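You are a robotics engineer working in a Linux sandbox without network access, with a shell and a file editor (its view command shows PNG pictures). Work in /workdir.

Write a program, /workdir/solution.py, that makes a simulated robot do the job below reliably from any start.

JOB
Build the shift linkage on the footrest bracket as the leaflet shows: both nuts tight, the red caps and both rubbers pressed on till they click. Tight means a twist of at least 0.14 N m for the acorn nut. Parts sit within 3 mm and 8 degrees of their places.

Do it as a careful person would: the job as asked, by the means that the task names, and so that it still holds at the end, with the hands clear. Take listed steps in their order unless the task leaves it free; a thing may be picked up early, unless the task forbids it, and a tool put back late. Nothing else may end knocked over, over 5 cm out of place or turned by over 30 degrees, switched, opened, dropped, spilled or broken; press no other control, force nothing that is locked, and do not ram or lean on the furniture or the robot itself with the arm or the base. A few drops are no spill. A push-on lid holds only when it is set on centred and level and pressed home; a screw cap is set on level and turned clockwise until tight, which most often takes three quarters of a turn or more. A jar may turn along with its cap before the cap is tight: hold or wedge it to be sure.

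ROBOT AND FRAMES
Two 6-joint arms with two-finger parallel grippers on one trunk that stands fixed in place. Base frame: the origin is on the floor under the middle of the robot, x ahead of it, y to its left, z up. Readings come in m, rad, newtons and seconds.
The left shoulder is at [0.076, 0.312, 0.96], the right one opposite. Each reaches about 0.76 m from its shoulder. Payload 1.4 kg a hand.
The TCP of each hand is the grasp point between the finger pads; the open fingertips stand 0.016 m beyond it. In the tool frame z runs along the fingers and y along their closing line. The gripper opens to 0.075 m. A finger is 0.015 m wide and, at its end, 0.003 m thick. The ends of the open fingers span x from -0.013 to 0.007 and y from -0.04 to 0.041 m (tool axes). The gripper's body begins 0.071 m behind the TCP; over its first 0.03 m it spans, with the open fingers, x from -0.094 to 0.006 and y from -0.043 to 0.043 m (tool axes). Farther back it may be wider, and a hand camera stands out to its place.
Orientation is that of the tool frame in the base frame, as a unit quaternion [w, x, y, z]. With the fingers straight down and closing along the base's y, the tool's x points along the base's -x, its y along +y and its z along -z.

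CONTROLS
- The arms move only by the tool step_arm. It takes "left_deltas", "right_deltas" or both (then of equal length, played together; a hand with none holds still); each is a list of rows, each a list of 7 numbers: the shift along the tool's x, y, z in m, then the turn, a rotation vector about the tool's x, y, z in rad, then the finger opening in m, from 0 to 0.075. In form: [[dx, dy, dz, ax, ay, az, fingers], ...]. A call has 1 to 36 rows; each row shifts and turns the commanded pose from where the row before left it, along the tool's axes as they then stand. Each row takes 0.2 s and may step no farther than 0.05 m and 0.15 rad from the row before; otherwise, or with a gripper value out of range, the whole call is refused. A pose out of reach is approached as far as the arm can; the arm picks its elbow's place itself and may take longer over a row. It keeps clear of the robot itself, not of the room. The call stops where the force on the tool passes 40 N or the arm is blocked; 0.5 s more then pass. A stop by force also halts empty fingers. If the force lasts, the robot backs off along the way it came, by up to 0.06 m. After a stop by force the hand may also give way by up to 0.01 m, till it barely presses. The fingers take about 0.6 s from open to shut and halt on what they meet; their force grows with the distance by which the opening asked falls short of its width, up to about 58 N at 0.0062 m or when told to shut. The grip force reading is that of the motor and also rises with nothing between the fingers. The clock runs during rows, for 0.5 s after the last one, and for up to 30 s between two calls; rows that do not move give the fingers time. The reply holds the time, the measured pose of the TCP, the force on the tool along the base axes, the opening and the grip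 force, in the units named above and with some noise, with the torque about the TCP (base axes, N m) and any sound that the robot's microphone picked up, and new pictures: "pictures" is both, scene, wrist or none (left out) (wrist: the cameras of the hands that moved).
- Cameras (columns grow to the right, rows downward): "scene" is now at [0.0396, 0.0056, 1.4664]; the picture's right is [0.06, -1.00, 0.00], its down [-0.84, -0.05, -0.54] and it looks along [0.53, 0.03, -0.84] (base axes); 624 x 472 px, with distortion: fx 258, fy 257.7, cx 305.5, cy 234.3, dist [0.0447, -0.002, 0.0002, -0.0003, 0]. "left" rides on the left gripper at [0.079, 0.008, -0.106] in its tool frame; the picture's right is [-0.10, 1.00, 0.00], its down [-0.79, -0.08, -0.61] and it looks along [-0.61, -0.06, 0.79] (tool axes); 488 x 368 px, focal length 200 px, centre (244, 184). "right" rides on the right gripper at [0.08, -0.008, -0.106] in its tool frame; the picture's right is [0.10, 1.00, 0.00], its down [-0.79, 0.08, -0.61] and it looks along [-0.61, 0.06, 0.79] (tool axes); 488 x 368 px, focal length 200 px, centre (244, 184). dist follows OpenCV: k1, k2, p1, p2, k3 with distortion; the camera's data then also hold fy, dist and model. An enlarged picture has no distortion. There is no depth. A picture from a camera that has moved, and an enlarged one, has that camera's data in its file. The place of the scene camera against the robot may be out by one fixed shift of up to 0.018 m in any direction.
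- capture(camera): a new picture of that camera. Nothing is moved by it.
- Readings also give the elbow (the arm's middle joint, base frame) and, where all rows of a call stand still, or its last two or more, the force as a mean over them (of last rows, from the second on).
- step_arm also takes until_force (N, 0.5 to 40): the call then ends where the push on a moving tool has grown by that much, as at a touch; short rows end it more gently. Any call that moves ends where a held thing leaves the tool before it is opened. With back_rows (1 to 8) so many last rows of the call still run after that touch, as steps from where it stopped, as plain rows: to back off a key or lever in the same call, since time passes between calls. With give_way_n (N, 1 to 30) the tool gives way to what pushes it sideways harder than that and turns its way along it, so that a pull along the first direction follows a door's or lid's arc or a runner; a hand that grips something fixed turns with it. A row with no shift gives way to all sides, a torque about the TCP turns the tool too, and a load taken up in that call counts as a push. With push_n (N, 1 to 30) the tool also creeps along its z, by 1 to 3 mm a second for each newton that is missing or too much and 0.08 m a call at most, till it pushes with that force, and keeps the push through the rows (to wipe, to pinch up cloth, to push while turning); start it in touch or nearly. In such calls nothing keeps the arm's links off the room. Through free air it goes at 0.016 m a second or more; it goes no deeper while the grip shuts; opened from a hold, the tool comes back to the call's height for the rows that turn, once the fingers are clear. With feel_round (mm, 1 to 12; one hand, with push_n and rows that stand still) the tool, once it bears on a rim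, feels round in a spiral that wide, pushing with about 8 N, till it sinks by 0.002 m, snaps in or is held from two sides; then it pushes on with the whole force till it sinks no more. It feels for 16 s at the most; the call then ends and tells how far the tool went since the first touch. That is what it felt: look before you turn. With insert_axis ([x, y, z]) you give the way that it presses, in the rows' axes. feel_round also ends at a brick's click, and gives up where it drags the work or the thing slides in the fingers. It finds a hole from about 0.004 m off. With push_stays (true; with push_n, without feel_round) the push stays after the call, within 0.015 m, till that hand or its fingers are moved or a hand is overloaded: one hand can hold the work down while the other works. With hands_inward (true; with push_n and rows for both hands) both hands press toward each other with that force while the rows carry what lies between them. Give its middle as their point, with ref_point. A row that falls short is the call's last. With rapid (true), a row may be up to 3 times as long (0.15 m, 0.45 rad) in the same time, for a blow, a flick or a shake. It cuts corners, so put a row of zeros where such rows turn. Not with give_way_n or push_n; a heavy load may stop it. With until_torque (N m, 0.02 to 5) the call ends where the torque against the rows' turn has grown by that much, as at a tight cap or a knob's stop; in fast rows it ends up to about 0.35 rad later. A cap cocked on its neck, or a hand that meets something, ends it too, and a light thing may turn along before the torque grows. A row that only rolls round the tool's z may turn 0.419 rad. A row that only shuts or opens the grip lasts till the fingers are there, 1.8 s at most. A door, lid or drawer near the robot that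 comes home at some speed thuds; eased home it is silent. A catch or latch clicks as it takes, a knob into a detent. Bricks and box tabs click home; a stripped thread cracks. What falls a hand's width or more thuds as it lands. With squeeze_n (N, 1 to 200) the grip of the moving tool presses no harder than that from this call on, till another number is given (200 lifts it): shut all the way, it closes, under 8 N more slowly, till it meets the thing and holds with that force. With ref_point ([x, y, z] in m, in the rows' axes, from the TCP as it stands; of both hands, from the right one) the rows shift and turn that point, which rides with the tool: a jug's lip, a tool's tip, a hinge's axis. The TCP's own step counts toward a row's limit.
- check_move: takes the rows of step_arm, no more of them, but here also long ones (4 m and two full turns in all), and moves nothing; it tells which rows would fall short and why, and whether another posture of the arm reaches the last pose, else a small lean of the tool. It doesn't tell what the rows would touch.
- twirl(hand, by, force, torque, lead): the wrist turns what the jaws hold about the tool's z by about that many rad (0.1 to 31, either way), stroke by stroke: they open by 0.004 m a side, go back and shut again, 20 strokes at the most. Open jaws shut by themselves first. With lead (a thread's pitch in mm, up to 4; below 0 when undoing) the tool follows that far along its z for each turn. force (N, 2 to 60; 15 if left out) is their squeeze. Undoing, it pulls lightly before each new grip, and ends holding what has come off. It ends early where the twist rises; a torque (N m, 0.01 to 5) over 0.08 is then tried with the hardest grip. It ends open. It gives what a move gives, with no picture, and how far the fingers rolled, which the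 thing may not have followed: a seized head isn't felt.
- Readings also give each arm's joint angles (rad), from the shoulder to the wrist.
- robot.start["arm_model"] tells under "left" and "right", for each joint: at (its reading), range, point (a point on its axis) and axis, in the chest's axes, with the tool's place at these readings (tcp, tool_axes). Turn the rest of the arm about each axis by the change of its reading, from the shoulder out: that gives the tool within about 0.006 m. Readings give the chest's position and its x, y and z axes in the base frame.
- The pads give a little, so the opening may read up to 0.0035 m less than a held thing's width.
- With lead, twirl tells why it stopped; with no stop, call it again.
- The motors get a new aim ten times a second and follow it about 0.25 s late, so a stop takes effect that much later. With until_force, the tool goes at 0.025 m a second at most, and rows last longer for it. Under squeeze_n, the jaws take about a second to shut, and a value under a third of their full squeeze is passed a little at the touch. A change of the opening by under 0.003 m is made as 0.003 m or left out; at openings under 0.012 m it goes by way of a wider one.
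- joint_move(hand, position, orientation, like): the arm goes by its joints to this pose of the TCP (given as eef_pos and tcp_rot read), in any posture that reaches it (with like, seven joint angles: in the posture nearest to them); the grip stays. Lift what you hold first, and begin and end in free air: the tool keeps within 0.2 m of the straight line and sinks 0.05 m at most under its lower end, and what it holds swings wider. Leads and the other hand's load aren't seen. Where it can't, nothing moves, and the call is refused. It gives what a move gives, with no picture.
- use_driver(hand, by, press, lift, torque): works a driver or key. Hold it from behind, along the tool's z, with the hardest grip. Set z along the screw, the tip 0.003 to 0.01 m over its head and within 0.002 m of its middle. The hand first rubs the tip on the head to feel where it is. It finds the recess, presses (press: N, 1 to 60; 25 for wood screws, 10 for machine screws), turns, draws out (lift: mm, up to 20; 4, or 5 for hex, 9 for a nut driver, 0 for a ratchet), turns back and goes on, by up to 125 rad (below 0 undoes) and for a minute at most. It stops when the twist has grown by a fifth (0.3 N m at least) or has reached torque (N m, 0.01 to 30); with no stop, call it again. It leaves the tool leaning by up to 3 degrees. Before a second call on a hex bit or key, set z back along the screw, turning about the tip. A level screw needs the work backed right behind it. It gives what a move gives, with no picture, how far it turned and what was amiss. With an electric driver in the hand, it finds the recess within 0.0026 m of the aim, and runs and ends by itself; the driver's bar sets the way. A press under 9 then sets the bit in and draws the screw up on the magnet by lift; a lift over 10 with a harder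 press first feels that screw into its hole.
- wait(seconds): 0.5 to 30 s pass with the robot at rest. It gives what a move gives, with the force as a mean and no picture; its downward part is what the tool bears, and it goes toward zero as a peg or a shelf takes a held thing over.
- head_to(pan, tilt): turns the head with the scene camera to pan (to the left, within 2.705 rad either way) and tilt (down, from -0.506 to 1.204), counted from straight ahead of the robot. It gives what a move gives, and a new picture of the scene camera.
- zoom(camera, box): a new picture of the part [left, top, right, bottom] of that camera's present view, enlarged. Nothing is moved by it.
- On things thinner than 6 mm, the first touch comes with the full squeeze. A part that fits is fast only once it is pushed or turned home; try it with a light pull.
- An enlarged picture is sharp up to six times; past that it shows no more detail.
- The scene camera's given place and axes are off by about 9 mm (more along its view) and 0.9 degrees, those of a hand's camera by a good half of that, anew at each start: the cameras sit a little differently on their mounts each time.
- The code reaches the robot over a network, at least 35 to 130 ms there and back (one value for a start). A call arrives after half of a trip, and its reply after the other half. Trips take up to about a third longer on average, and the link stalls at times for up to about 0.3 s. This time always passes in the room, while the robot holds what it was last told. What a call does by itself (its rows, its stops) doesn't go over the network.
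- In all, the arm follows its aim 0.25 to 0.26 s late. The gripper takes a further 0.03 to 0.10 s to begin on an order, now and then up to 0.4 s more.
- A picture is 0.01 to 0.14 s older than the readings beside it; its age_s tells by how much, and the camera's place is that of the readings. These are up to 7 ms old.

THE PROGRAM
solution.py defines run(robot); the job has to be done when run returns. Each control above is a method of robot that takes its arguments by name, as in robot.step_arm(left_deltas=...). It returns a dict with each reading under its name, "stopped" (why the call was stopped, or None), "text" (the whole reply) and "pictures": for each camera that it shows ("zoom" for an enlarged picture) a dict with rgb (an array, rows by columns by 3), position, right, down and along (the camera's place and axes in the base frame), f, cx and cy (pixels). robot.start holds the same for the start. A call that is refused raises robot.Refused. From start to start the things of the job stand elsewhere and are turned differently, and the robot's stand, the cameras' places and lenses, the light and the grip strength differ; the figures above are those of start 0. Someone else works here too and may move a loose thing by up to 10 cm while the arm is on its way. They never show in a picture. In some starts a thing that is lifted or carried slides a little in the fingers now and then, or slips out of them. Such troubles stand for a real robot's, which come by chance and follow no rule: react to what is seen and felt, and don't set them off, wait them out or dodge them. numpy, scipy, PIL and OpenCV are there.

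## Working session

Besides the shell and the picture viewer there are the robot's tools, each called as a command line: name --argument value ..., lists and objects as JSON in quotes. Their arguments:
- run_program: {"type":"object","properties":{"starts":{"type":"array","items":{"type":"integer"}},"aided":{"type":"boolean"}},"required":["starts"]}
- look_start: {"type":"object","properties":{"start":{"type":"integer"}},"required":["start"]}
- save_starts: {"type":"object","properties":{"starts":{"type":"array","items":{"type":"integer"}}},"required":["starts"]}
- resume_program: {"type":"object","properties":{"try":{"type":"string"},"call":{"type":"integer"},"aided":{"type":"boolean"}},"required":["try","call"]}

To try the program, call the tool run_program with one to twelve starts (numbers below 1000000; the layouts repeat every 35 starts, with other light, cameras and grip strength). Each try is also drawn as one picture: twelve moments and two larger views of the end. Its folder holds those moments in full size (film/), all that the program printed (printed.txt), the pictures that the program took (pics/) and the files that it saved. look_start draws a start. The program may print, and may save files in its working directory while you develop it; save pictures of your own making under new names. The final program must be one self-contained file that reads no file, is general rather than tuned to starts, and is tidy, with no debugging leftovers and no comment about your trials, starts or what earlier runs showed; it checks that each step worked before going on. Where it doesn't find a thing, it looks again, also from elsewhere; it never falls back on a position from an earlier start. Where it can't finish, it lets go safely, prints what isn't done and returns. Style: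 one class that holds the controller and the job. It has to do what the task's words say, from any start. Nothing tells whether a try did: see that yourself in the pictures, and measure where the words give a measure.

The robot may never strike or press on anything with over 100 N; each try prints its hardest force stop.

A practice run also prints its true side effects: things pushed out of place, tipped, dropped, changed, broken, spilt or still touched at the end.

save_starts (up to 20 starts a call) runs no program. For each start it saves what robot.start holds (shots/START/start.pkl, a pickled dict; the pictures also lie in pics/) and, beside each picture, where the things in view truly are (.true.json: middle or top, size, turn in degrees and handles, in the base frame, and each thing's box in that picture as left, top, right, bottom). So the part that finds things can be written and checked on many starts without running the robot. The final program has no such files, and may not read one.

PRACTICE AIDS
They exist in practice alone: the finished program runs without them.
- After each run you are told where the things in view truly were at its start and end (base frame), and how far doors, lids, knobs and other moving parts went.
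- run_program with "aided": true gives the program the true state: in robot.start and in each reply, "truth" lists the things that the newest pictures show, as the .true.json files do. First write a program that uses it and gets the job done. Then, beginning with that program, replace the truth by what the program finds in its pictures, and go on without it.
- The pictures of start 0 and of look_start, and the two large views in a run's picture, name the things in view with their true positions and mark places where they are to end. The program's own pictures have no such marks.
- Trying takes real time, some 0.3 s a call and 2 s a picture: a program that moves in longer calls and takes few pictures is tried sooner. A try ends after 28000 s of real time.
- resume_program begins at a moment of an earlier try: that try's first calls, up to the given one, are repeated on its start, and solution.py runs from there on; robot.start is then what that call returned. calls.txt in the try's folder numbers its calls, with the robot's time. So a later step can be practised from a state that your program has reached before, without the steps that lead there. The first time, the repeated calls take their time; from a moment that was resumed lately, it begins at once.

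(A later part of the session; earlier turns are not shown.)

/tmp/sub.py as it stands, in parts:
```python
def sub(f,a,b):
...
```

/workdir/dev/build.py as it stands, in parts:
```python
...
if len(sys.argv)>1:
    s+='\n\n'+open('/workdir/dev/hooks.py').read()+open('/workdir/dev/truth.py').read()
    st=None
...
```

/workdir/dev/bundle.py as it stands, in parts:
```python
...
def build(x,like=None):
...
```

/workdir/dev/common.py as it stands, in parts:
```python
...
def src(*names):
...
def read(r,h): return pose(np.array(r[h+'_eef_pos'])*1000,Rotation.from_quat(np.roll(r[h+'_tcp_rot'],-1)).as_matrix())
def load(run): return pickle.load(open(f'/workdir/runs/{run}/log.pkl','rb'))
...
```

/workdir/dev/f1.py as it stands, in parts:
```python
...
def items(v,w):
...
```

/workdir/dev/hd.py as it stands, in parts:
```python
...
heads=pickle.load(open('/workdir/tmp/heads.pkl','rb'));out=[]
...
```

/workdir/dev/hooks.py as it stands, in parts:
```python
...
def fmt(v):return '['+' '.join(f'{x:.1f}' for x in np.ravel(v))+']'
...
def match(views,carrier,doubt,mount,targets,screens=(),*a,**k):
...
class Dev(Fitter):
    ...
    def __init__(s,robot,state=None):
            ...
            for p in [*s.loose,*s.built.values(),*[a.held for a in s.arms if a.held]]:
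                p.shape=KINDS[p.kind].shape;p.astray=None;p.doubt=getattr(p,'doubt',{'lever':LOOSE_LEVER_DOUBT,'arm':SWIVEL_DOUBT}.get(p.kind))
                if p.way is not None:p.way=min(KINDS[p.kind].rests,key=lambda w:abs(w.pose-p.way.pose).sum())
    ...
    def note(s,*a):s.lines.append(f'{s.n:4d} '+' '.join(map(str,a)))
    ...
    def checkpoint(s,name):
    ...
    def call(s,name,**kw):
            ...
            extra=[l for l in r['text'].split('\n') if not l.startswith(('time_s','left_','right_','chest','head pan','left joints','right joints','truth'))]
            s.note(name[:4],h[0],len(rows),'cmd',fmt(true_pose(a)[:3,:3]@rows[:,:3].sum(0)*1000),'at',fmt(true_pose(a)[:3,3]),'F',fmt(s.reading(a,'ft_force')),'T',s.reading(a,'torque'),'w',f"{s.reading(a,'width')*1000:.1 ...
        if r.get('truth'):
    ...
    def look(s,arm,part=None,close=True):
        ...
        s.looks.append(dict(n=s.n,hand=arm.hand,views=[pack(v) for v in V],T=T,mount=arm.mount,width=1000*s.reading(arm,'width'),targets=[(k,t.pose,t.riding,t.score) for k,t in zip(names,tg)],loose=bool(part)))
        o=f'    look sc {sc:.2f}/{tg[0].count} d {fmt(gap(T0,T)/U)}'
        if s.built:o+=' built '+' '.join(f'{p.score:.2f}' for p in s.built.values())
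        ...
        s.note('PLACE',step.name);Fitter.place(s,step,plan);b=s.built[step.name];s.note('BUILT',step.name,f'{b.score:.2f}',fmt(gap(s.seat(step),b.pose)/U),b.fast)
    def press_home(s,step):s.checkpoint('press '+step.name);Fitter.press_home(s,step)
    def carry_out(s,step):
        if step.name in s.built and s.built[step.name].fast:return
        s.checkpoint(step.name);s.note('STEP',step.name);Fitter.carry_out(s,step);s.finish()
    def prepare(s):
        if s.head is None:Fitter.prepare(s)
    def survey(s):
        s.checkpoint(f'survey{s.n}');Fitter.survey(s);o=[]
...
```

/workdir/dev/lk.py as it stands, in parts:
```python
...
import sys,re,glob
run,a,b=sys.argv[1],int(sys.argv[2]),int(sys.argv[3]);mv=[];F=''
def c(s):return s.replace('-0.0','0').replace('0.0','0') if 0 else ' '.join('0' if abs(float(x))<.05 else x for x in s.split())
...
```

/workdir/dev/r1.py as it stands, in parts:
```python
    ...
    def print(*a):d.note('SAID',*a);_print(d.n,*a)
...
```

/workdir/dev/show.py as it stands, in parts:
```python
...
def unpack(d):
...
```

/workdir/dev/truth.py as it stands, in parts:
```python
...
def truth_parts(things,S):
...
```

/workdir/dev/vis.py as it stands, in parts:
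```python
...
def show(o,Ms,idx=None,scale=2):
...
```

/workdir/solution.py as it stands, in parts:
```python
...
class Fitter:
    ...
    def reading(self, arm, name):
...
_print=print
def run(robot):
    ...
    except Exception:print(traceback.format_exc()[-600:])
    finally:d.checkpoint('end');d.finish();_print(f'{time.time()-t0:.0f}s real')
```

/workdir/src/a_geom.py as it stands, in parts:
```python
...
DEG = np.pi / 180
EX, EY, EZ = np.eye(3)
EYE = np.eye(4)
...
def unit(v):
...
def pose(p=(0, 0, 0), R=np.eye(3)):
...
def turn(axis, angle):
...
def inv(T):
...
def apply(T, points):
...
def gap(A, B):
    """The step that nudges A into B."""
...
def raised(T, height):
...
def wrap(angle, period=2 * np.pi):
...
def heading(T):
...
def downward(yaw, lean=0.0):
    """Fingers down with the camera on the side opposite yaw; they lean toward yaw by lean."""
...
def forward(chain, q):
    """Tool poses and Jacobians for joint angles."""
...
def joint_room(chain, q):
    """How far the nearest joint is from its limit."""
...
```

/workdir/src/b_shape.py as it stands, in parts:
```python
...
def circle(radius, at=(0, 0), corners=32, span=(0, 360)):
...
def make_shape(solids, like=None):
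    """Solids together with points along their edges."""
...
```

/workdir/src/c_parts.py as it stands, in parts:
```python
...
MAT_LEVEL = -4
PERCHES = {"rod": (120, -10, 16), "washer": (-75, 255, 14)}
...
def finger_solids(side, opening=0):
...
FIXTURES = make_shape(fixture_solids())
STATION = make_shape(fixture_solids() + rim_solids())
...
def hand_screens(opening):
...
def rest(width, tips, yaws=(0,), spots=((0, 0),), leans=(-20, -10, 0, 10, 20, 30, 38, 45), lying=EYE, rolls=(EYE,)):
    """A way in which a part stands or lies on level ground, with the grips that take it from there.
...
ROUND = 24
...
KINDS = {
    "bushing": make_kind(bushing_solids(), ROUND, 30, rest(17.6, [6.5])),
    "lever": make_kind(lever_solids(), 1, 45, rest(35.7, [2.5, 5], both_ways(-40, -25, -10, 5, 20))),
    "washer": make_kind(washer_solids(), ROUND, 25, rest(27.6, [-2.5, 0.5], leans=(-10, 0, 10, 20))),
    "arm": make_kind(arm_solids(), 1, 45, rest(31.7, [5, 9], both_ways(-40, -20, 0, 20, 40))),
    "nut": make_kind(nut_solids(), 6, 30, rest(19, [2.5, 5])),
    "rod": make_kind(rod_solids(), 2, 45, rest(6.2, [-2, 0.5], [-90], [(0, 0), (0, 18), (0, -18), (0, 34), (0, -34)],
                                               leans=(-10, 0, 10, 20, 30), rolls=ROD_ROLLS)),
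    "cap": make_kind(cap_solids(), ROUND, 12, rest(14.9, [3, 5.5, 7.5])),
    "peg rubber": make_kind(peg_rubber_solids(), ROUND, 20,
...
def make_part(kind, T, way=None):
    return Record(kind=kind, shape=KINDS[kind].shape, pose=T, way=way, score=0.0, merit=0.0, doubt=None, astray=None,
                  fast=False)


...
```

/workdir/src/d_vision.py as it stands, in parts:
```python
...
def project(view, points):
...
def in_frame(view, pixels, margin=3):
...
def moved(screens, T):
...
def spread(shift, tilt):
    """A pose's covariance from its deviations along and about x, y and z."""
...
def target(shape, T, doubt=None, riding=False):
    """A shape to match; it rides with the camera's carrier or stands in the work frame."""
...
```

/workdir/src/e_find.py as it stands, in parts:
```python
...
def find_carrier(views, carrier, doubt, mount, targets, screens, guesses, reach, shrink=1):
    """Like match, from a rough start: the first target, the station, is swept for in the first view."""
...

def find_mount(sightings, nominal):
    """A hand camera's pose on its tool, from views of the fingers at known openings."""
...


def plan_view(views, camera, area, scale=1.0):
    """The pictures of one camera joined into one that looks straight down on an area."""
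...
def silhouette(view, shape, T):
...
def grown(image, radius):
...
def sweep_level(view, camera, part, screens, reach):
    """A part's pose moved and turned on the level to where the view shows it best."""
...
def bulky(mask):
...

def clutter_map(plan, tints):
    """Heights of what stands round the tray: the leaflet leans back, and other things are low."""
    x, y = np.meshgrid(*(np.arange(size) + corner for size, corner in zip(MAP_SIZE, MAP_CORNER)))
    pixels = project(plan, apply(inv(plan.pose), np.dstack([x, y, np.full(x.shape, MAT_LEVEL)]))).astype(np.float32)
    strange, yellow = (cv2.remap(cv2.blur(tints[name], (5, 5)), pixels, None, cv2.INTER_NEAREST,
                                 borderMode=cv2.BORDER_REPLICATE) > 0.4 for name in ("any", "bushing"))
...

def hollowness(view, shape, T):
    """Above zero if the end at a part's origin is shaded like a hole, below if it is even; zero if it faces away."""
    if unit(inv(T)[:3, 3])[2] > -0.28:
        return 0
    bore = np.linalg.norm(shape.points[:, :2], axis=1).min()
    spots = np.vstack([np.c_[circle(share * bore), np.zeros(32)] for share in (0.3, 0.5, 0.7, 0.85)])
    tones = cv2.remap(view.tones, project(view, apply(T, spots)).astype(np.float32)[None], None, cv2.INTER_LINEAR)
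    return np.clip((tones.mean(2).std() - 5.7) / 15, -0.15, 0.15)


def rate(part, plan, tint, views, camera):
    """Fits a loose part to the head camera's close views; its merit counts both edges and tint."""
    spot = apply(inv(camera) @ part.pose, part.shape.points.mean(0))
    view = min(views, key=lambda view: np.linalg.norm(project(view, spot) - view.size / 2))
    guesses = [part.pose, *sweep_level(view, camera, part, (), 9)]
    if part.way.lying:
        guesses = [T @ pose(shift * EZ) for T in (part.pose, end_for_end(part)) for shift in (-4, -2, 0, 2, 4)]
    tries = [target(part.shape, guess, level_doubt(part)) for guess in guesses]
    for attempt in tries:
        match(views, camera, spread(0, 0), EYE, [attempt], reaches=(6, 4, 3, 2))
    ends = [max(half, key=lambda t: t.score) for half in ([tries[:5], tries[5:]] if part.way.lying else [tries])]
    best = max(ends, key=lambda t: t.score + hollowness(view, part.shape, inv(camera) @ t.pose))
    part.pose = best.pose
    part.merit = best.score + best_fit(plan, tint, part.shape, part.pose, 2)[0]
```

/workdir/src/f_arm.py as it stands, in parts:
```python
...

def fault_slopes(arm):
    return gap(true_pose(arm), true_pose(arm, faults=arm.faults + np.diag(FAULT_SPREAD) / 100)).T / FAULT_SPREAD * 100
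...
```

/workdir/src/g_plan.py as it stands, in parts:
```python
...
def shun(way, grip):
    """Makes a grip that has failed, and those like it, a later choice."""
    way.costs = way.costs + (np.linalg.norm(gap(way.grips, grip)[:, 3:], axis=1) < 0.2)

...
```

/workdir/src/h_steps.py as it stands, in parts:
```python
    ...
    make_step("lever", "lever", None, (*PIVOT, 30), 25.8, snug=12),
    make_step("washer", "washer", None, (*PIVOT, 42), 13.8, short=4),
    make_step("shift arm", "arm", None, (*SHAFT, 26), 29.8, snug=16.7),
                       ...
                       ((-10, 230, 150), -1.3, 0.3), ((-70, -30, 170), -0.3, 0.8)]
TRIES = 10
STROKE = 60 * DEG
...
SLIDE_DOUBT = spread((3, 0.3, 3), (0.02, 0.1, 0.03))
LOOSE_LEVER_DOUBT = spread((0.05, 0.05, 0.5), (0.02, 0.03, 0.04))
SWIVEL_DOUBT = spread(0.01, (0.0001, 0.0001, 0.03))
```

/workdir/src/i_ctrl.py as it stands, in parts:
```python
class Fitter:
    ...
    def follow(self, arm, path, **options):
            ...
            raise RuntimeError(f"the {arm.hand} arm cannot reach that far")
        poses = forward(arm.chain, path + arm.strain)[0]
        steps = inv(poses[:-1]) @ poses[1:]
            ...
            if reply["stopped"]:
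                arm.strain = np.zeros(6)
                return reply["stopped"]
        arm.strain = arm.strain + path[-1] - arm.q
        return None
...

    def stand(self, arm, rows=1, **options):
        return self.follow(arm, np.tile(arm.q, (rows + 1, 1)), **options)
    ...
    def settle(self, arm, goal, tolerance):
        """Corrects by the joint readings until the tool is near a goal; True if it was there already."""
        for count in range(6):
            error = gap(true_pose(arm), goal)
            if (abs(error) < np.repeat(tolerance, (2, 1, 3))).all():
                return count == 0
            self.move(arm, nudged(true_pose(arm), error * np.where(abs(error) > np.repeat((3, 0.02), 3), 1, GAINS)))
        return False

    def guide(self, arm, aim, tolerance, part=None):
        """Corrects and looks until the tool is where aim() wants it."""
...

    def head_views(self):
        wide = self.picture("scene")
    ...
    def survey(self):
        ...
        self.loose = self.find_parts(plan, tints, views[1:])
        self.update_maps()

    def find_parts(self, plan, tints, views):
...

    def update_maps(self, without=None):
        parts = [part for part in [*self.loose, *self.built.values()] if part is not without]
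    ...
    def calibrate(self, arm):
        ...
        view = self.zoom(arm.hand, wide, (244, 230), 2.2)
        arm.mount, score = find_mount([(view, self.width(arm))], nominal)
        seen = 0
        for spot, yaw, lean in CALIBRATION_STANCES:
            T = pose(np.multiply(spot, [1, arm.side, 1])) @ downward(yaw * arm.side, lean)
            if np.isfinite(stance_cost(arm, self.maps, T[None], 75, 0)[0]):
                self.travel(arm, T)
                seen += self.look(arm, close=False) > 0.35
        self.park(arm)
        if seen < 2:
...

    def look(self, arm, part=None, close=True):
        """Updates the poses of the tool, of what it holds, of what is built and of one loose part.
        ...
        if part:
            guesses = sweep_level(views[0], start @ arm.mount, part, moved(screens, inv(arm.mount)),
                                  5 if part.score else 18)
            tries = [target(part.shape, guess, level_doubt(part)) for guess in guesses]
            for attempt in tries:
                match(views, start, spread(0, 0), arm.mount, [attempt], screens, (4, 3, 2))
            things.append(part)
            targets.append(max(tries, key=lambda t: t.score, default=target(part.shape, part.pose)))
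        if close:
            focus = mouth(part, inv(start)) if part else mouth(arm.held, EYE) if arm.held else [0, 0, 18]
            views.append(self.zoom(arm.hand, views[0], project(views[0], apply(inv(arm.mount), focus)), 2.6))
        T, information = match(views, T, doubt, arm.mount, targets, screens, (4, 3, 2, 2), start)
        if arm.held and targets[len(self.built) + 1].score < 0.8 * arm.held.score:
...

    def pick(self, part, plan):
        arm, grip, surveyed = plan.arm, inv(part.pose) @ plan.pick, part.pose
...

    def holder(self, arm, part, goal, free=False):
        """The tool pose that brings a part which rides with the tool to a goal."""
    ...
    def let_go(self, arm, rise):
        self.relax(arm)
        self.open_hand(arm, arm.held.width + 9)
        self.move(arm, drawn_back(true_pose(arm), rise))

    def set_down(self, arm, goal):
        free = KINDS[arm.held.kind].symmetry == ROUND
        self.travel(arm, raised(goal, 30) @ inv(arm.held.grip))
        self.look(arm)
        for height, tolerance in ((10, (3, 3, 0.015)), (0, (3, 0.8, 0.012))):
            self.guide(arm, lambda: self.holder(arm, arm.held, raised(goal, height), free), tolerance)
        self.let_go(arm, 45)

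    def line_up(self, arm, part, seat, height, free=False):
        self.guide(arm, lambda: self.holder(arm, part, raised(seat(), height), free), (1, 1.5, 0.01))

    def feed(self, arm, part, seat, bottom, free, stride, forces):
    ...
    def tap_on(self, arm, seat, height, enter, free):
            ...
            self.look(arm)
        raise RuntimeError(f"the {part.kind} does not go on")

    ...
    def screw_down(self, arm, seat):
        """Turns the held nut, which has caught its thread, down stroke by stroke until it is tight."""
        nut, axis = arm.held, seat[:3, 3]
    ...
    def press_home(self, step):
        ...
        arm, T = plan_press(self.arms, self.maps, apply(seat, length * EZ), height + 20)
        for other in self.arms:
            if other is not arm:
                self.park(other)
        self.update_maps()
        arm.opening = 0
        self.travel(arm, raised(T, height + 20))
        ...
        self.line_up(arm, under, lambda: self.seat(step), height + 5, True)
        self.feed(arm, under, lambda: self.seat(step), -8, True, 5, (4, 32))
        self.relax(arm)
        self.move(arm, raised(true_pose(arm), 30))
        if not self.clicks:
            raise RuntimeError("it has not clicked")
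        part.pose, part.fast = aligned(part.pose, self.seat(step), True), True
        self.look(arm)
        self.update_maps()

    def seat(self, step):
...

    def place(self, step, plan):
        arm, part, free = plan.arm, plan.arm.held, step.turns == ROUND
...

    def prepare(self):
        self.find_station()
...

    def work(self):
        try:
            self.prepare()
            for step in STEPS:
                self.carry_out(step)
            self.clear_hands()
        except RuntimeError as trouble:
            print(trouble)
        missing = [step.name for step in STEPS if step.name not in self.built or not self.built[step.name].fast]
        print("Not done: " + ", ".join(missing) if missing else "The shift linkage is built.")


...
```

```bash
cd /workdir; cp -r src tmp/src_041; cat dev/sub.py; cat > tmp/ed1.py <<'E'
exec(open('dev/sub.py').read())
# ---- parts
sub('c_', 'rest(17.6, [6.5]))', 'rest(17.6, [8.5, 10.5, 6.5]))')
sub('c_', 'rest(19, [2.5, 5]))', 'rest(19, [3.5, 6]))')
sub('c_', 'rest(14.9, [3, 5.5, 7.5]))', 'rest(14.9, [4, 6, 7.5]))')
sub('c_', '''    return Record(kind=kind, shape=KINDS[kind].shape, pose=T, way=way, score=0.0, merit=0.0, doubt=None, astray=None,
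                  fast=False)''', '''    """A part; score and merit tell how well the hand's and the head's camera last saw it there."""
    return Record(kind=kind, shape=KINDS[kind].shape, pose=T, way=way, score=0.0, merit=0.0, trust=0.0,
                  doubt=None, astray=None, fast=False)''')
# ---- finding
s=open('src/e_find.py').read()
i=s.index('def hollowness')
s=s[:i]+'''def hollowness(view, shape, T):
    """Above zero if the end at a part's origin is shaded like a hole, below if it is even; zero if it is unseen."""
    bore = np.linalg.norm(shape.points[:, :2], axis=1).min()
    spots = np.vstack([np.c_[circle(share * bore), np.zeros(32)] for share in (0.3, 0.5, 0.7, 0.85)])
    pixels = project(view, apply(T, spots)).astype(np.float32)
    if unit(inv(T)[:3, 3])[2] > -0.28 or not in_frame(view, pixels).all():
        return 0
    return np.clip((cv2.remap(view.tones, pixels[None], None, cv2.INTER_LINEAR).mean(2).std() - 5.7) / 15, -0.15, 0.15)


def best_level_fit(part, guesses, views, camera, screens=(), reaches=(6, 4, 3, 2)):
    tries = [target(part.shape, guess, level_doubt(part)) for guess in guesses]
    for attempt in tries:
        match(views, camera, spread(0, 0), EYE, [attempt], screens, reaches)
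    return max(tries, key=lambda t: t.score, default=target(part.shape, part.pose))


def right_way_round(part, view, camera, screens=()):
    """Fits a lying part both ways round and keeps the likelier; earlier views count through its trust."""
    fits = [best_level_fit(part, T @ pose(np.outer([-4, -2, 0, 2, 4], EZ)), [view], camera, screens)
            for T in (part.pose, end_for_end(part))]
    kept, turned = (fit.score + hollowness(view, part.shape, inv(camera) @ fit.pose) for fit in fits)
    trust = part.trust / 2 + kept - turned
    best = fits[0] if trust >= 0 else fits[1]
    part.pose, part.trust = best.pose, abs(trust)
    return best


def overview(views, camera):
    """What one camera shows of the bench: a wide view first, then close ones."""
    plan = plan_view(views, camera, PLAN_AREA)
    return Record(close=views[1:], camera=camera, plan=plan, tints=tint_maps(plan))


def rate(part, scene, tint):
    """Fits a loose part to the close views; its merit counts both edges and tint."""
    spot = apply(inv(scene.camera) @ part.pose, part.shape.points.mean(0))
    view = min(scene.close, key=lambda view: np.linalg.norm(project(view, spot) - view.size / 2))
    if part.way.lying:
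        best = right_way_round(part, view, scene.camera)
    else:
        guesses = [part.pose, *sweep_level(view, scene.camera, part, (), 9)]
        best = best_level_fit(part, guesses, scene.close, scene.camera)
    part.pose = best.pose
    part.merit = best.score + best_fit(scene.plan, tint, part.shape, part.pose, 2)[0]


def free_tint(scene, kind, things):
    """The tint map for a kind of part, without what the known things and the leaflet cover."""
    taken = bulky(scene.tints["any"] > 0.5)
    for shape, T in things:
        taken |= silhouette(scene.plan, shape, inv(scene.plan.pose) @ T)
    return scene.tints.get(kind, scene.tints["any"]) * (grown(taken, 3) == 0)


'''
s=s.replace('def clutter_map(plan, tints):','def clutter_map(scene):').replace('''    pixels = project(plan, apply(inv(plan.pose), np.dstack([x, y, np.full(x.shape, MAT_LEVEL)]))).astype(np.float32)
    strange, yellow = (cv2.remap(cv2.blur(tints[name], (5, 5)), pixels, None, cv2.INTER_NEAREST,''','''    ground = np.dstack([x, y, np.full(x.shape, MAT_LEVEL)])
    pixels = project(scene.plan, apply(inv(scene.plan.pose), ground)).astype(np.float32)
    strange, yellow = (cv2.remap(cv2.blur(scene.tints[name], (5, 5)), pixels, None, cv2.INTER_NEAREST,''')
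open('src/e_find.py','w').write(s)
# ---- planning
sub('g_', '''    way.costs = way.costs + (np.linalg.norm(gap(way.grips, grip)[:, 3:], axis=1) < 0.2)''',
'''    tips = apply(way.pose @ way.grips, 16 * EZ)[:, 2] - apply(way.pose @ grip, 16 * EZ)[2]
    way.costs = way.costs + (np.linalg.norm(gap(way.grips, grip)[:, 3:], axis=1) < 0.2) + 0.7 * (abs(tips) < 1.3)''')
sub('h_', '13.8, short=4)', '13.8, short=5)')
sub('h_', 'LOOSE_LEVER_DOUBT = spread((0.05, 0.05, 0.5), (0.02, 0.03, 0.04))', 'LOOSE_LEVER_DOUBT = spread((0.05, 0.05, 0.2), (0.02, 0.03, 0.04))')
sub('h_', 'TRIES = 10', 'LOOKOUTS = [((-10, 190, 230), -0.5, -0.3), ((-30, 120, 200), -0.3, 0.0)]\nTRIES = 10')
sub('f_', '''def fault_slopes(arm):''', '''def aim_depth(arm):
    """How far the joints' aims lie below the tool."""
    return true_pose(arm)[2, 3] - true_pose(arm, arm.q + arm.strain)[2, 3]


def fault_slopes(arm):''')
# ---- controller
sub('i_', '''        poses = forward(arm.chain, path + arm.strain)[0]''', '''        start, poses = arm.q, forward(arm.chain, path + arm.strain)[0]''')
sub('i_', 'arm.strain = arm.strain + path[-1] - arm.q', 'arm.strain = arm.strain + (path[-1] - path[0]) - (arm.q - start)')
sub('i_', '''    def stand(self, arm''', '''    def go_toward(self, arm, goal, **options):
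        """Goes straight toward a pose as far as the arm reaches."""
        path = joints_for(arm, line(true_pose(arm), goal, 5))
        self.follow(arm, path[np.cumprod(joint_room(arm.chain, path) > 0) > 0], **options)

    def back_off(self, arm, distance):
        self.go_toward(arm, drawn_back(true_pose(arm), distance))

    def stand(self, arm''')
sub('i_', '''        """Corrects by the joint readings until the tool is near a goal; True if it was there already."""
        for count in range(6):
            error = gap(true_pose(arm), goal)
''', '''        """Corrects by the joint readings until the tool is near a goal; True if it was there already.

        A tool that is held up from below is not pressed on.
        """
        for count in range(6):
            error = gap(true_pose(arm), goal)
            if aim_depth(arm) > 9 and -4 < error[2] < 0:
                error[2] = 0
''')
s=open('src/i_ctrl.py').read()
i=s.index('    def head_views');j=s.index('    def update_maps')
s=s[:i]+'''    def close_views(self, name, wide, camera, focal_length):
        return [self.zoom(name, wide, project(wide, apply(inv(camera), spot)), focal_length / wide.f)
                for spot in product((-70, 130), (-290, 0, 290), (0,))]

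    def head_views(self):
        wide = self.picture("scene")
        views = [self.zoom("scene", wide, wide.centre, 465 / wide.f), *self.close_views("scene", wide, self.head, 1400)]
        self.head, _ = match(views, self.head, spread(20, 0.03), EYE, [target(STATION, EYE)],
                             reaches=(20, 15, 11, 8, 5, 3, 2))
        return views

    def survey(self):
        """Finds the loose parts with the head camera, first where they were last seen."""
        for arm in self.arms:
            self.park(arm)
        scene = overview(self.head_views(), self.head)
        self.clutter = clutter_map(scene)
        perched = [make_part(kind, pose(spot), KINDS[kind].rests[0]) for kind, spot in PERCHES.items()]
        known, self.loose = self.loose + perched, []
        for part in known:
            if part.kind in self.unseen():
                before = part.merit
                rate(part, scene, scene.tints.get(part.kind, scene.tints["any"]))
                if part.merit > max(before - 0.25, 0.7):
                    self.loose.append(part)
        self.seek(scene, self.unseen())

    def unseen(self):
        """The kinds of the parts that are neither built in nor found."""
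        kinds = [step.kind for step in STEPS if step.name not in self.built]
        for part in self.loose:
            kinds.remove(part.kind)
        return sorted(kinds, key=SEARCH_ORDER.index)

    def seek(self, scene, kinds):
        for kind in kinds:
            things = [(FIXTURES, EYE)] + [(part.shape, part.pose) for part in [*self.loose, *self.built.values()]]
            tint = free_tint(scene, kind, things)
            parts = candidates(scene.plan, tint, kind)
            for part in parts:
                rate(part, scene, tint)
            best = max(parts, default=None, key=lambda part: part.merit - 0.3 * sum(
                np.linalg.norm(part.pose[:3, 3] - spot) < 10 for spot in self.empty_spots))
            if best and best.merit > 0.8:
                self.loose.append(best)
        self.update_maps()

    def stances(self, arm, choices):
        """The tool poses, given for the left hand, that an arm can take on its own side."""
        T = np.array([pose(np.multiply(spot, [1, arm.side, 1])) @ downward(yaw * arm.side, lean)
                      for spot, yaw, lean in choices])
        return T[np.isfinite(stance_cost(arm, self.maps, T, 75, 0))]

    def find(self, kind):
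        """The loose parts of a kind; where the head sees none, the hands look from over the tray."""
        self.survey()
        for arm in self.arms:
            for T in self.stances(arm, LOOKOUTS):
                if not any(part.kind == kind for part in self.loose):
                    arm.opening = 75
                    self.travel(arm, T)
                    self.look(arm, close=False)
                    wide, camera = self.picture(arm.hand), true_pose(arm) @ arm.mount
                    self.seek(overview([wide, *self.close_views(arm.hand, wide, camera, 500)], camera), [kind])
            self.park(arm)
        return [part for part in self.loose if part.kind == kind]

'''+s[j:]
open('src/i_ctrl.py','w').write(s)
sub('i_', '''        arm.mount, score = find_mount([(view, self.width(arm))], nominal)
        seen = 0
        for spot, yaw, lean in CALIBRATION_STANCES:
            T = pose(np.multiply(spot, [1, arm.side, 1])) @ downward(yaw * arm.side, lean)
            if np.isfinite(stance_cost(arm, self.maps, T[None], 75, 0)[0]):
                self.travel(arm, T)
                seen += self.look(arm, close=False) > 0.35
''', '''        arm.mount = find_mount(view, self.width(arm), nominal)
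        seen = 0
        for T in self.stances(arm, CALIBRATION_STANCES):
            self.travel(arm, T)
            seen += self.look(arm, close=False) > 0.35
''')
s=open('src/e_find.py').read();i=s.index('def find_mount');j=s.index('def plan_view')
s=s[:i]+'''def find_mount(view, opening, nominal):
    """A hand camera's pose on its tool, from its view of the fingers at a known opening."""
    fingers = target(make_shape(finger_solids(1, opening) + finger_solids(-1, opening)), EYE)
    guesses = [inv(nominal @ pose([0, 0, depth])) for depth in (-8, -4, 0, 4, 8)]
    return find_carrier([view], nominal, spread(4, 0.006), EYE, [fingers], (), guesses, 0.11 * view.f)[0]


'''+s[j:]
open('src/e_find.py','w').write(s)
sub('i_', '''            guesses = sweep_level(views[0], start @ arm.mount, part, moved(screens, inv(arm.mount)),
                                  5 if part.score else 18)
            tries = [target(part.shape, guess, level_doubt(part)) for guess in guesses]
            for attempt in tries:
                match(views, start, spread(0, 0), arm.mount, [attempt], screens, (4, 3, 2))
            things.append(part)
            targets.append(max(tries, key=lambda t: t.score, default=target(part.shape, part.pose)))
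''', '''            camera, covers = start @ arm.mount, moved(screens, inv(arm.mount))
            guesses = sweep_level(views[0], camera, part, covers, 5 if part.score else 18)
            things.append(part)
            targets.append(best_level_fit(part, guesses, views, camera, covers, (4, 3, 2)))
''')
sub('i_', '''            views.append(self.zoom(arm.hand, views[0], project(views[0], apply(inv(arm.mount), focus)), 2.6))
''', '''            views.append(self.close_up(arm, views[0], focus))
''')
sub('i_', '''    def look(self, arm''', '''    def close_up(self, arm, wide, point):
        return self.zoom(arm.hand, wide, project(wide, apply(inv(arm.mount), point)), 2.6)

    def look(self, arm''')
s=open('src/i_ctrl.py').read();i=s.index('    def pick(');j=s.index('    def holder')
s=s[:i]+'''    def check_direction(self, arm, part):
        """Makes sure, from close by, which end of a lying part is the open one."""
        T, axis = true_pose(arm), part.pose[:3, 2]
        view = self.close_up(arm, self.picture(arm.hand), apply(inv(T) @ part.pose, part.shape.points.mean(0)))
        right_way_round(part, view, T @ arm.mount, moved(hand_screens(self.width(arm)), inv(arm.mount)))
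        if part.pose[:3, 2] @ axis < 0:
            part.trust = 1.0
            raise RuntimeError(f"the {part.kind} lies the other way round")

    def approach(self, arm, part, grip):
        """Brings the open fingers round a loose part, and sees to it that it is still there."""
        surveyed, part.score = part.pose, 0.0
        self.travel(arm, drawn_back(part.pose @ grip, 45))
        self.look(arm, part)
        if part.way.lying and part.score > 0.3:
            self.check_direction(arm, part)
        for distance, tolerance in ((30, (3, 5, 0.02)), (10, (2, 3, 0.015)), (0, (1.6, 1, 0.012))):
            self.guide(arm, lambda: drawn_back(part.pose @ grip, distance), tolerance, part)
            if distance and part.score < 0.3 or (abs(gap(surveyed, part.pose)) > np.repeat((15, 0.3), 3)).any():
                self.forget(part)
                self.empty_spots.append(surveyed[:3, 3])
                self.back_off(arm, 45 - distance)
                raise RuntimeError(f"the {part.kind} is not where it was seen")

    def forget(self, part):
        self.loose = [other for other in self.loose if other is not part]

    def pick(self, part, plan):
        arm, grip = plan.arm, inv(part.pose) @ plan.pick
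        arm.opening = plan.opening
        self.update_maps()
        self.approach(arm, part, grip)
        arm.opening = 0
        self.stand(arm, 3, squeeze_n=KINDS[part.kind].squeeze)
        if abs(self.width(arm) - plan.width + 1) > 4:
            shun(part.way, grip)
            self.open_hand(arm, max(plan.opening, self.width(arm) + 6))
            self.back_off(arm, 45)
            raise RuntimeError(f"the fingers did not shut on the {part.kind}")
        self.look(arm, part)
        offset = (inv(true_pose(arm)) @ part.pose @ grip)[:3, 3] * [1, 0, 1]
        held = arm.held = make_part(part.kind, pose(offset) @ inv(grip), part.way)
        held.grip, held.doubt, held.width, held.trust = held.pose, HELD_DOUBT, plan.width, part.trust
        arm.opening = self.width(arm)
        self.forget(part)
        self.update_maps()
        self.go_toward(arm, raised(true_pose(arm), 25))
        self.look(arm)

'''+s[j:]
open('src/i_ctrl.py','w').write(s)
sub('i_', '''        self.open_hand(arm, arm.held.width + 9)
        self.move(arm, drawn_back(true_pose(arm), rise))

    def set_down(self, arm, goal):
        free = KINDS[arm.held.kind].symmetry == ROUND
        self.travel(arm, raised(goal, 30) @ inv(arm.held.grip))
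        self.look(arm)
        for height, tolerance in ((10, (3, 3, 0.015)), (0, (3, 0.8, 0.012))):
            self.guide(arm, lambda: self.holder(arm, arm.held, raised(goal, height), free), tolerance)
        self.let_go(arm, 45)
''', '''        self.open_hand(arm, arm.held.width + 9)
        self.back_off(arm, rise)

    def set_down(self, arm, goal, way):
        part, free = arm.held, KINDS[arm.held.kind].symmetry == ROUND
        self.travel(arm, raised(goal, 30) @ inv(part.grip))
        self.look(arm)
        for height, tolerance in ((10, (3, 3, 0.015)), (0, (3, 0.8, 0.012))):
            self.guide(arm, lambda: self.holder(arm, part, raised(goal, height), free), tolerance)
        self.loose.append(make_part(part.kind, goal, way))
        self.loose[-1].trust = part.trust
        self.let_go(arm, 45)
        self.update_maps()
''')
sub('i_', '''        raise RuntimeError(f"the {part.kind} does not go on")''', '''        part.trust = -0.5
        raise RuntimeError(f"the {part.kind} does not go on")''')
sub('i_', '''        """Turns the held nut, which has caught its thread, down stroke by stroke until it is tight."""''',
 '''        """Turns the held nut, which has caught its thread, down stroke by stroke; True once it is tight."""''')
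sub('i_', '''                arm.strain = np.zeros(6)
                return
        raise RuntimeError("the nut does not get tight")''', '''                arm.strain = np.zeros(6)
                return True
        return False''')
sub('i_', '''        self.feed(arm, under, lambda: self.seat(step), -8, True, 5, (4, 32))
        self.relax(arm)
        self.move(arm, raised(true_pose(arm), 30))
        if not self.clicks:
            raise RuntimeError("it has not clicked")
        part.pose, part.fast = aligned(part.pose, self.seat(step), True), True
        self.look(arm)
        self.update_maps()
''', '''        self.feed(arm, under, lambda: self.seat(step), -8, True, 5, (4, 36))
        part.fast = self.clicks > 0
        height = 0 if part.fast else self.height_over(arm, under, self.seat(step))
        part.pose = raised(aligned(part.pose, self.seat(step), True), max(height, 0))
        if height < -4.5:
            del self.built[step.name]
        self.update_maps()
        self.relax(arm)
        self.go_toward(arm, raised(true_pose(arm), 30))
        if not part.fast:
            raise RuntimeError("it has not clicked")
        self.look(arm)
''')
sub('i_', '''        for other in self.arms:
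            if other is not arm:
                self.park(other)
        self.update_maps()
        arm.opening = 0''', '''        self.update_maps()
        arm.opening = 0''')
s=open('src/i_ctrl.py').read();i=s.index('    def place(');j=s.index('    def prepare')
s=s[:i]+'''    def slide_on(self, arm, step, seat, free):
        """Lets the held part enter its stud, then the close fit lower down, and pushes it toward its seat."""
        part = arm.held
        for height in sorted({step.entry, step.snug}, reverse=True):
            more = 8 * (height < step.entry)
            self.tap_on(arm, seat, height,
                        lambda force: self.feed(arm, part, seat, height - 3, free, 2.5, (1 + more / 4, force + more)), free)
        self.feed(arm, part, seat, step.short + 1, free, 7, (3, 12 if step.kind in PUSH_FITS else 32))

    def place(self, step, plan):
        arm, part, free = plan.arm, plan.arm.held, step.turns == ROUND
        flip = heading(inv(self.seat(step)) @ plan.goal)
        flip -= wrap(flip, 2 * np.pi / step.turns)

        def seat():
            return self.seat(step) @ turn(EZ, flip)

        self.travel(arm, raised(plan.goal, step.rise) @ inv(part.pose))
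        if step.kind == "rod" or step.on == "lever":
            self.built["lever"].astray = spread(0, (0, 0, 0.1))
        if step.kind == "cap":
            self.built[step.on].doubt = SWIVEL_DOUBT
        self.look(arm)
        self.clicks, fast = 0, True
        if step.kind == "rod":
            self.leave(arm, step, self.hook_on(arm, step, flip), fast)
            return
        if step.kind == "nut":
            self.tap_on(arm, seat, step.entry, lambda force: self.catch_thread(arm, step, force), free)
            fast = self.screw_down(arm, seat())
        else:
            self.slide_on(arm, step, seat, free)
            fast = step.kind not in PUSH_FITS or self.clicks > 0
        self.leave(arm, step, aligned(true_pose(arm) @ part.pose, seat(), free), fast)

    def leave(self, arm, step, seat, fast):
        """Lets go of a part that is on its stud, and looks whether it has stayed there."""
        height = 0 if fast else max(0, self.height_over(arm, arm.held, seat))
        part = self.built[step.name] = make_part(step.kind, raised(seat, height))
        part.fast = fast
        self.update_maps()
        self.let_go(arm, 40)
        if step.name == "pivot nut":
            lever = self.built["lever"]
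            lever.pose, lever.doubt = STEPS[1].seat @ turn(EZ, heading(lever.pose)), SWIVEL_DOUBT
        part.doubt = LOOSE_LEVER_DOUBT if step.kind == "lever" else None
        part.astray = spread((0.3, 0.3, 0.7 if fast else 3), (0.03, 0.03, 0.05))
        self.look(arm)
        if step.kind != "lever":
            part.pose = raised(aligned(part.pose, seat, True), 0 if fast else max(0, part.pose[2, 3] - seat[2, 3]))
        if part.score < 0.2 and step.kind not in PUSH_FITS:
            del self.built[step.name]
            raise RuntimeError("it is not on its stud")
        self.update_maps()

    def transfer(self, step):
        """Takes a loose part to its seat, or to a place from where a new grip gets it there."""
        parts, seat = self.find(step.kind), self.seat(step)
        if not parts:
            raise RuntimeError(f"no {step.kind} is in sight")
        part = min(parts, key=lambda part: np.linalg.norm(part.pose[:2, 3] - seat[:2, 3]))
        self.update_maps(without=part)
        plan = plan_step(self.arms, self.maps, part, step, seat)
        arm = plan.arm
        try:
            self.pick(part, plan)
            if plan.way is None:
                self.place(step, plan)
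            else:
                self.set_down(arm, plan.goal, plan.way)
        except RuntimeError as trouble:
            if not arm.held:
                raise
            print(f"{step.name}: {trouble}")
            shun(part.way, inv(arm.held.grip))
            self.set_down(arm, plan.pick @ arm.held.grip, part.way)

    def done(self, step):
        return step.name in self.built and self.built[step.name].fast

    def carry_out(self, step):
        for _ in range(TRIES):
            try:
                self.clear_hands()
                if step.name not in self.built:
                    self.transfer(step)
                elif step.kind in PUSH_FITS:
                    self.press_home(step)
            except RuntimeError as trouble:
                print(f"{step.name}: {trouble}")
            if self.done(step):
                return
        raise RuntimeError(f"the {step.name} is given up")

    def clear_hands(self):
        """Lowers what a hand still holds till it bears on something, lets go and parks both arms."""
        for arm in self.arms:
            if arm.held:
                lowest = apply(true_pose(arm) @ arm.held.pose, arm.held.shape.points)[:, 2].min()
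                self.go_toward(arm, raised(true_pose(arm), -max(lowest, 1)), until_force=12)
                self.let_go(arm, 40)
            self.park(arm)

'''+s[j:]
open('src/i_ctrl.py','w').write(s)
sub('i_', '''        try:
            self.prepare()
            for step in STEPS:
                self.carry_out(step)
            self.clear_hands()
        except RuntimeError as trouble:
            print(trouble)
        missing = [step.name for step in STEPS if step.name not in self.built or not self.built[step.name].fast]
''', '''        for stage in (self.build, self.clear_hands):
            try:
                stage()
            except RuntimeError as trouble:
                print(trouble)
        missing = [step.name for step in STEPS if not self.done(step)]
''')
sub('i_', '''    def work(self):''', '''    def build(self):
        self.prepare()
        for step in STEPS:
            self.carry_out(step)

    def work(self):''')
E
python3 tmp/ed1.py; grep -n "find_parts\|rate(" dev/*.py | cut -c1-150
```

```text
def sub(f,a,b):
    f=f if '/' in f else [x for x in __import__('glob').glob('/workdir/src/'+f+'*')][0]
    s=open(f).read();assert s.count(a)==1,(f,a,s.count(a));open(f,'w').write(s.replace(a,b))
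dev/bundle.py:14:for it,reach in enumerate(eval(os.environ.get('R','(4,3,2,2)'))):
dev/bundle.py:20:        for j,(k,T,r,s0) in enumerate(l['targets']):
dev/common.py:10:    for k,i in enumerate(ims):M[k//cols*h:k//cols*h+i.shape[0],k%cols*w:k%cols*w+i.shape[1]]=i
dev/e5.py:8:        for k,x in enumerate(seq):
dev/f1.py:5:for i,(xf,xb,yi,yo) in enumerate([(6,-4,0,1.8),(6,-6,0,2.8),(6,-15,0,4.6),(6,-27,.2,7),(6,-33,.4,9),(6,-42,.7,13),(6,-60,1.2,19),(6,-80,1.
dev/f1.py:45:    for i,z in enumerate(ZS):print(z,[round(float(p[k+str(i)]),2) for k in('xf','xb','yi','yo')])
dev/fp.py:1:# fp.py k : find_parts on the stored head views
dev/fp.py:8:    P=F.find_parts(plan,tints,V[1:]);T=truth_parts(H['things'],H['S']);o=[]
dev/h8.py:8:    print(name,kind,best_fit(plan,tint,p.shape,p.pose,0)[0]);rate(p,plan,tint,V[1:],H['head']);print(' truth',p.merit,gap(T0,p.pose)/np.re
dev/h8.py:10:        g=gap(T0,c.pose)/np.repeat((1,DEG),3);f=best_fit(plan,tint,c.shape,c.pose,0)[0];rate(c,plan,tint,V[1:],H['head']);print('  ',g[[0
dev/h9.py:4:    p=make_part(kind,pose(spot),KINDS[kind].rests[0]);rate(p,plan,tints['any'],V[1:],H['head']);print(kind,p.merit,p.pose[:3,3])
dev/k6.py:8:    I=[i for i,e in enumerate(L) if e[0]=='zoom' and e[1]['camera']==h]
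dev/m2.py:5:for i,e in enumerate(log):
dev/n3.py:11:    I=[i for i,e in enumerate(L) if e[0]=='zoom' and e[1]['camera']==h]
dev/q2.py:5:    for i,l in enumerate(L):
dev/refit.py:5:    i=max(k for k,t in enumerate(l['targets']) if t[0]==kind);k,P,r,_=l['targets'][i];best=None
dev/s1.py:13:    return np.vstack([arc(r,(at[0]+sx*(a/2-r),at[1]+sy*(b/2-r)),k*90,k*90+90,6) for k,(sx,sy) in enumerate(((1,1),(-1,1),(-1,-1),(1,-1)))
dev/s1.py:61:    for i,e in enumerate(log):
dev/vis.py:45:        E=np.vstack([x.edges for x in solids]);own=np.concatenate([np.full(len(x.edges),i) for i,x in enumerate(solids)])
dev/vis.py:53:            for k,x in enumerate(solids):
dev/vis.py:132:    for k,i in enumerate(ims):M[k//cols*h:k//cols*h+i.shape[0],k%cols*w:k%cols*w+i.shape[1]]=i
dev/x1.py:4:Dev.find_parts=from_truth
```

```bash
cd /workdir; cat > tmp/ed2.py <<'E'
exec(open('dev/sub.py').read())
sub('i_', '''            if aim_depth(arm) > 9 and -4 < error[2] < 0:
                error[2] = 0
''', '''            if aim_depth(arm) > 10:
                error[2] = max(error[2], 0)
''')
sub('i_', '''        self.follow(arm, path[np.cumprod(joint_room(arm.chain, path) > 0) > 0], **options)
''', '''        count = np.cumprod(joint_room(arm.chain, path) > 0).sum()
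        if count > 1:
            self.follow(arm, path[:count], **options)
''')
sub('h_', '[((-10, 190, 230), -0.5, -0.3), ((-30, 120, 200), -0.3, 0.0)]', '[((-40, 170, 210), 0, 0), ((20, 150, 190), 0, 0.35)]')
sub('i_', '''        right_way_round(part, view, T @ arm.mount''', '''        part.trust += 0.1
        right_way_round(part, view, T @ arm.mount''')
E
python3 tmp/ed2.py; cat dev/fp.py; cat dev/hd.py | head -20
```

```text
# fp.py k : find_parts on the stored head views
exec(open('/workdir/dev/show.py').read().split("if __name__")[0]);src('e_find','f_arm','g_plan','h_steps','i_ctrl')
exec(open('/workdir/dev/truth.py').read().split('def from_truth')[0]);ims=[];rows=[]
for H in pickle.load(open('/workdir/tmp/H.pkl','rb'))[int(sys.argv[1])::2]:
    t0=time.time();V=[unpack(v) for v in H['views']];plan=plan_view(V,H['head'],PLAN_AREA);tints=tint_maps(plan)
    F=Fitter.__new__(Fitter);F.head=H['head'];F.empty_spots=[];F.built={n:make_part(k,T) for n,(k,T) in H['built'].items()}
    F.loose=[]
    P=F.find_parts(plan,tints,V[1:]);T=truth_parts(H['things'],H['S']);o=[]
    for p in P:
        m=p.shape.points.mean(0);t=min([t for t in T if t.kind==p.kind],key=lambda t:np.linalg.norm(apply(t.pose,m)-apply(p.pose,m)))
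        e=np.linalg.norm(apply(t.pose,m)-apply(p.pose,m));a=np.arccos(np.clip(t.pose[:3,2]@p.pose[:3,2],-1,1)) if KINDS[p.kind].symmetry==ROUND else wrap(heading(t.pose)-heading(p.pose),2*np.pi/KINDS[p.kind].symmetry)
        o.append(f'{p.kind[:3]} {p.merit:.2f}'+(f'({e:.0f}mm {a/DEG:.0f})' if e>2.5 or abs(a)>6*DEG else ''))
    print(H['name'][-7:],len(P)+len(F.built),f'{time.time()-t0:.0f}s',' '.join(o),flush=True)
    C=clutter_map(plan,tints);im=np.clip(np.exp(log_colours(plan)/2)*128,0,255).astype(np.uint8)
    c=C[::-1][140:140+920,70:70+560];im[c>50]//=2;im[(c>0)&(c<=50),2]=255;ims.append(cv2.resize(np.ascontiguousarray(np.rot90(im)),None,fx=.4,fy=.4,interpolation=cv2.INTER_AREA))
save('ab'[int(sys.argv[1])]+'.png',tile(ims,4))
# builds tmp/H.pkl: list of head-view sets (name, views, head, S, things, built)
exec(open('/workdir/dev/show.py').read().split("if __name__")[0]);src('e_find')
def pack(v):return dict(jpg=cv2.imencode('.jpg',v.rgb,[cv2.IMWRITE_JPEG_QUALITY,96,cv2.IMWRITE_JPEG_SAMPLING_FACTOR,cv2.IMWRITE_JPEG_SAMPLING_FACTOR_444])[1],f=v.f,centre=v.centre)
heads=pickle.load(open('/workdir/tmp/heads.pkl','rb'));out=[]
for run,H in heads.items():
    V=[make_view(e[2]['pictures']['zoom']) for e in load(run) if e[0]=='zoom' and e[1]['camera']=='scene']
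    out.append(dict(name=run,views=[pack(v) for v in V],built={},**H));print(run,[int(v.f) for v in V])
for run in ('037_start7','038_start1','040_start1'):
    if os.path.exists(f'/workdir/runs/{run}/heads.pkl'):
        for h in pickle.load(open(f'/workdir/runs/{run}/heads.pkl','rb'))[-1:]:out.append(dict(name=run,**h))
pickle.dump(out,open('/workdir/tmp/H.pkl','wb'))
```

```bash
cd /workdir; cat > dev/fp.py <<'E'
# fp.py k [runs]: survey on stored head views
exec(open('/workdir/dev/show.py').read().split("if __name__")[0]);src('e_find','f_arm','g_plan','h_steps','i_ctrl')
exec(open('/workdir/dev/truth.py').read().split('def from_truth')[0])
if len(sys.argv)>2:
    HH=[]
    for d in sorted(sum([glob.glob(f'/workdir/runs/{r}*/heads.pkl') for r in sys.argv[2:]],[])):
        h=pickle.load(open(d,'rb'));HH+=[dict(x,name=d.split('/')[-2]+f":{x['n']}") for i,x in enumerate(h) if i==1 or len(x['built'])>=9]
else:HH=pickle.load(open('/workdir/tmp/H.pkl','rb'))
for H in HH[int(sys.argv[1])::2]:
    t0=time.time();F=Fitter.__new__(Fitter);F.head=H['head'];F.empty_spots=[];F.built={n:make_part(k,T) for n,(k,T) in H['built'].items()}
    F.loose=[];F.arms=[];F.head_views=lambda:[unpack(v) for v in H['views']];F.survey();T=truth_parts(H['things'],H['S']);o=[]
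    for p in F.loose:
        m=p.shape.points.mean(0);t=min([t for t in T if t.kind==p.kind],key=lambda t:np.linalg.norm(apply(t.pose,m)-apply(p.pose,m)))
        e=np.linalg.norm(apply(t.pose,m)-apply(p.pose,m));a=np.arccos(np.clip(t.pose[:3,2]@p.pose[:3,2],-1,1)) if KINDS[p.kind].symmetry==ROUND else wrap(heading(t.pose)-heading(p.pose),2*np.pi/KINDS[p.kind].symmetry)
        bad=e>2.5 or abs(a)>6*DEG
        if bad or p.way.lying or p.merit<1:o.append(f'{p.kind[:3]} {p.merit:.2f}'+(f' t{p.trust:.2f}' if p.way.lying else '')+(f'({e:.0f}mm {a/DEG:.0f})' if bad else ''))
    print(H['name'][4:],len(F.loose)+len(F.built),f'{time.time()-t0:.0f}s',' '.join(o),flush=True)
E
export OMP_NUM_THREADS=1; (python3 dev/fp.py 0; python3 dev/fp.py 0 041) > tmp/o0.txt 2>&1 & (python3 dev/fp.py 1; python3 dev/fp.py 1 041) > tmp/o1.txt 2>&1; wait; cat tmp/o0.txt tmp/o1.txt
```

```text
start1 11 10s rod 0.93 peg 1.50 t0.23 toe 1.73 t0.18
start3 11 11s rod 0.92 peg 1.63 t0.30 toe 1.54 t0.26
start13 11 10s rod 0.92 was 0.98 toe 1.69 t0.13
start15 11 10s rod 0.88 peg 1.62 t0.04 toe 1.46 t0.21
start5 11 10s peg 1.48 t0.19 toe 1.59 t0.24
start8 11 10s rod 0.97 peg 1.60 t0.24 toe 1.56 t0.18
start1 11 2s toe 1.68 t0.16
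start0:20 11 10s rod 0.98 peg 1.49 t0.09 toe 1.57 t0.30
start0:1488 11 2s toe 1.59 t0.39
start0:1933 11 2s toe 1.63 t0.01
start3:20 11 10s rod 0.87 peg 1.63 t0.30 toe 1.50 t0.22
start3:1317 11 4s peg 1.62 t0.25 toe 1.48 t0.25
start3:1489 11 2s toe 1.64 t0.03
start2 11 10s peg 1.67 t0.09 toe 1.60 t0.26
start11 11 10s rod 0.97 peg 1.57 t0.22 toe 1.48 t0.13
start14 11 10s peg 1.60 t0.28
start17 11 10s peg 1.58 t0.24 toe 1.74 t0.39
start6 11 11s peg 1.75 t0.06 toe 1.59 t0.25
start1 11 4s rod 0.93 peg 1.51 t0.24 toe 1.72 t0.17
start0:1306 11 4s peg 1.50 t0.10 toe 1.58 t0.25
start0:1528 11 2s toe 1.63 t0.00
start2:20 11 10s peg 1.69 t0.09 toe 1.62 t0.27
start3:1250 11 4s peg 1.63 t0.29 toe 1.49 t0.26
start3:1442 11 2s toe 1.47 t0.25
start5:20 11 9s peg 1.49 t0.19 toe 1.60 t0.20
```

```bash
cd /workdir; cat > tmp/ed3.py <<'E'
exec(open('dev/sub.py').read())
sub('dev/hooks.py', "s.note('STEP',step.name);", "s.note('STEP',step.name,f'cpu {time.process_time():.0f} sim {s.readings[\"time_s\"]:.0f}');")
sub('dev/hooks.py', "    def press_home(s,step):s.checkpoint('press '+step.name);Fitter.press_home(s,step)\n", """    def press_home(s,step):
        s.checkpoint('press '+step.name);s.note('PRESS',step.name);Fitter.press_home(s,step)
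    def tap_on(s,arm,seat,height,enter,free):
        def spy(force):
            r=enter(force);s.note('TAP',force,r);return r
        return Fitter.tap_on(s,arm,seat,height,spy,free)
""")
sub('dev/hooks.py', "p.astray=None;", "p.astray=None;p.trust=getattr(p,'trust',0.);")
sub('dev/hooks.py', "_print(f'{time.time()-t0:.0f}s real')", "_print(f'{time.time()-t0:.0f}s real {time.process_time():.0f}s cpu')")
sub('dev/hooks.py', "o.append(f'{p.kind[:3]} {p.merit:.2f}'+", "o.append(f'{p.kind[:3]} {p.merit:.2f}'+(f' t{p.trust:.2f}' if p.way.lying else '')+")
sub('dev/hooks.py', "'F',fmt(s.reading(a,'ft_force')),", "'F',fmt(s.reading(a,'ft_force')),")
sub('dev/hooks.py', "o=f'    look sc {sc:.2f}/{tg[0].count} d {fmt(gap(T0,T)/U)}'", "o=f'    look sc {sc:.2f}/{tg[0].count} d {fmt(gap(T0,T)/U)} aim {aim_depth(arm):.1f}'")
sub('dev/lk.py', "mv=[];F=''", "mv=[];F=at=''")
E
python3 tmp/ed3.py; python3 dev/build.py r1; python3 - <<'E'
import ast,builtins
src=open('/workdir/solution.py').read();t=ast.parse(src)
names={n.id for n in ast.walk(t) if isinstance(n,ast.Name) and isinstance(n.ctx,ast.Load)}
defs={n.id for n in ast.walk(t) if isinstance(n,ast.Name) and isinstance(n.ctx,ast.Store)}|{n.name for n in ast.walk(t) if isinstance(n,(ast.FunctionDef,ast.ClassDef))}|{a.arg for n in ast.walk(t) if isinstance(n,ast.arguments) for a in n.args+n.kwonlyargs+[x for x in(n.vararg,n.kwarg) if x]}|{(a.asname or a.name) for n in ast.walk(t) if isinstance(n,(ast.Import,ast.ImportFrom)) for a in n.names}|{n.name for n in ast.walk(t) if isinstance(n,ast.ExceptHandler)}
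print(names-defs-set(dir(builtins)))
E
cat > tmp/t1.py <<'E'
exec(open('/workdir/dev/show.py').read().split("if __name__")[0]);src('e_find','f_arm','g_plan','h_steps','i_ctrl')
for r in (0,2,3,5):
    st=pickle.load(open(f'/workdir/runs/041_start{r}/checks.pkl','rb'))['lever'][1];F=Fitter.__new__(Fitter);F.__dict__.update(st);F.update_maps()
    print([len(F.stances(a,LOOKOUTS)) for a in F.arms],[len(F.stances(a,CALIBRATION_STANCES)) for a in F.arms])
E
OMP_NUM_THREADS=1 python3 tmp/t1.py; rm -rf runs/041*/pics
```

```text
set()
[1, 0] [5, 3]
[2, 1] [5, 3]
[2, 1] [5, 4]
[2, 1] [5, 3]
Traceback (most recent call last):
  File "/workdir/tmp/ed3.py", line 11, in <module>
    sub('dev/hooks.py', "_print(f'{time.time()-t0:.0f}s real')", "_print(f'{time.time()-t0:.0f}s real {time.process_time():.0f}s cpu')")
    ~~~^^^^^^^^^^^^^^^^^^^^^^^^^^^^^^^^^^^^^^^^^^^^^^^^^^^^^^^^^^^^^^^^^^^^^^^^^^^^^^^^^^^^^^^^^^^^^^^^^^^^^^^^^^^^^^^^^^^^^^^^^^^^^^^^^
  File "<string>", line 3, in sub
AssertionError: ('dev/hooks.py', "_print(f'{time.time()-t0:.0f}s real')", 0)
```

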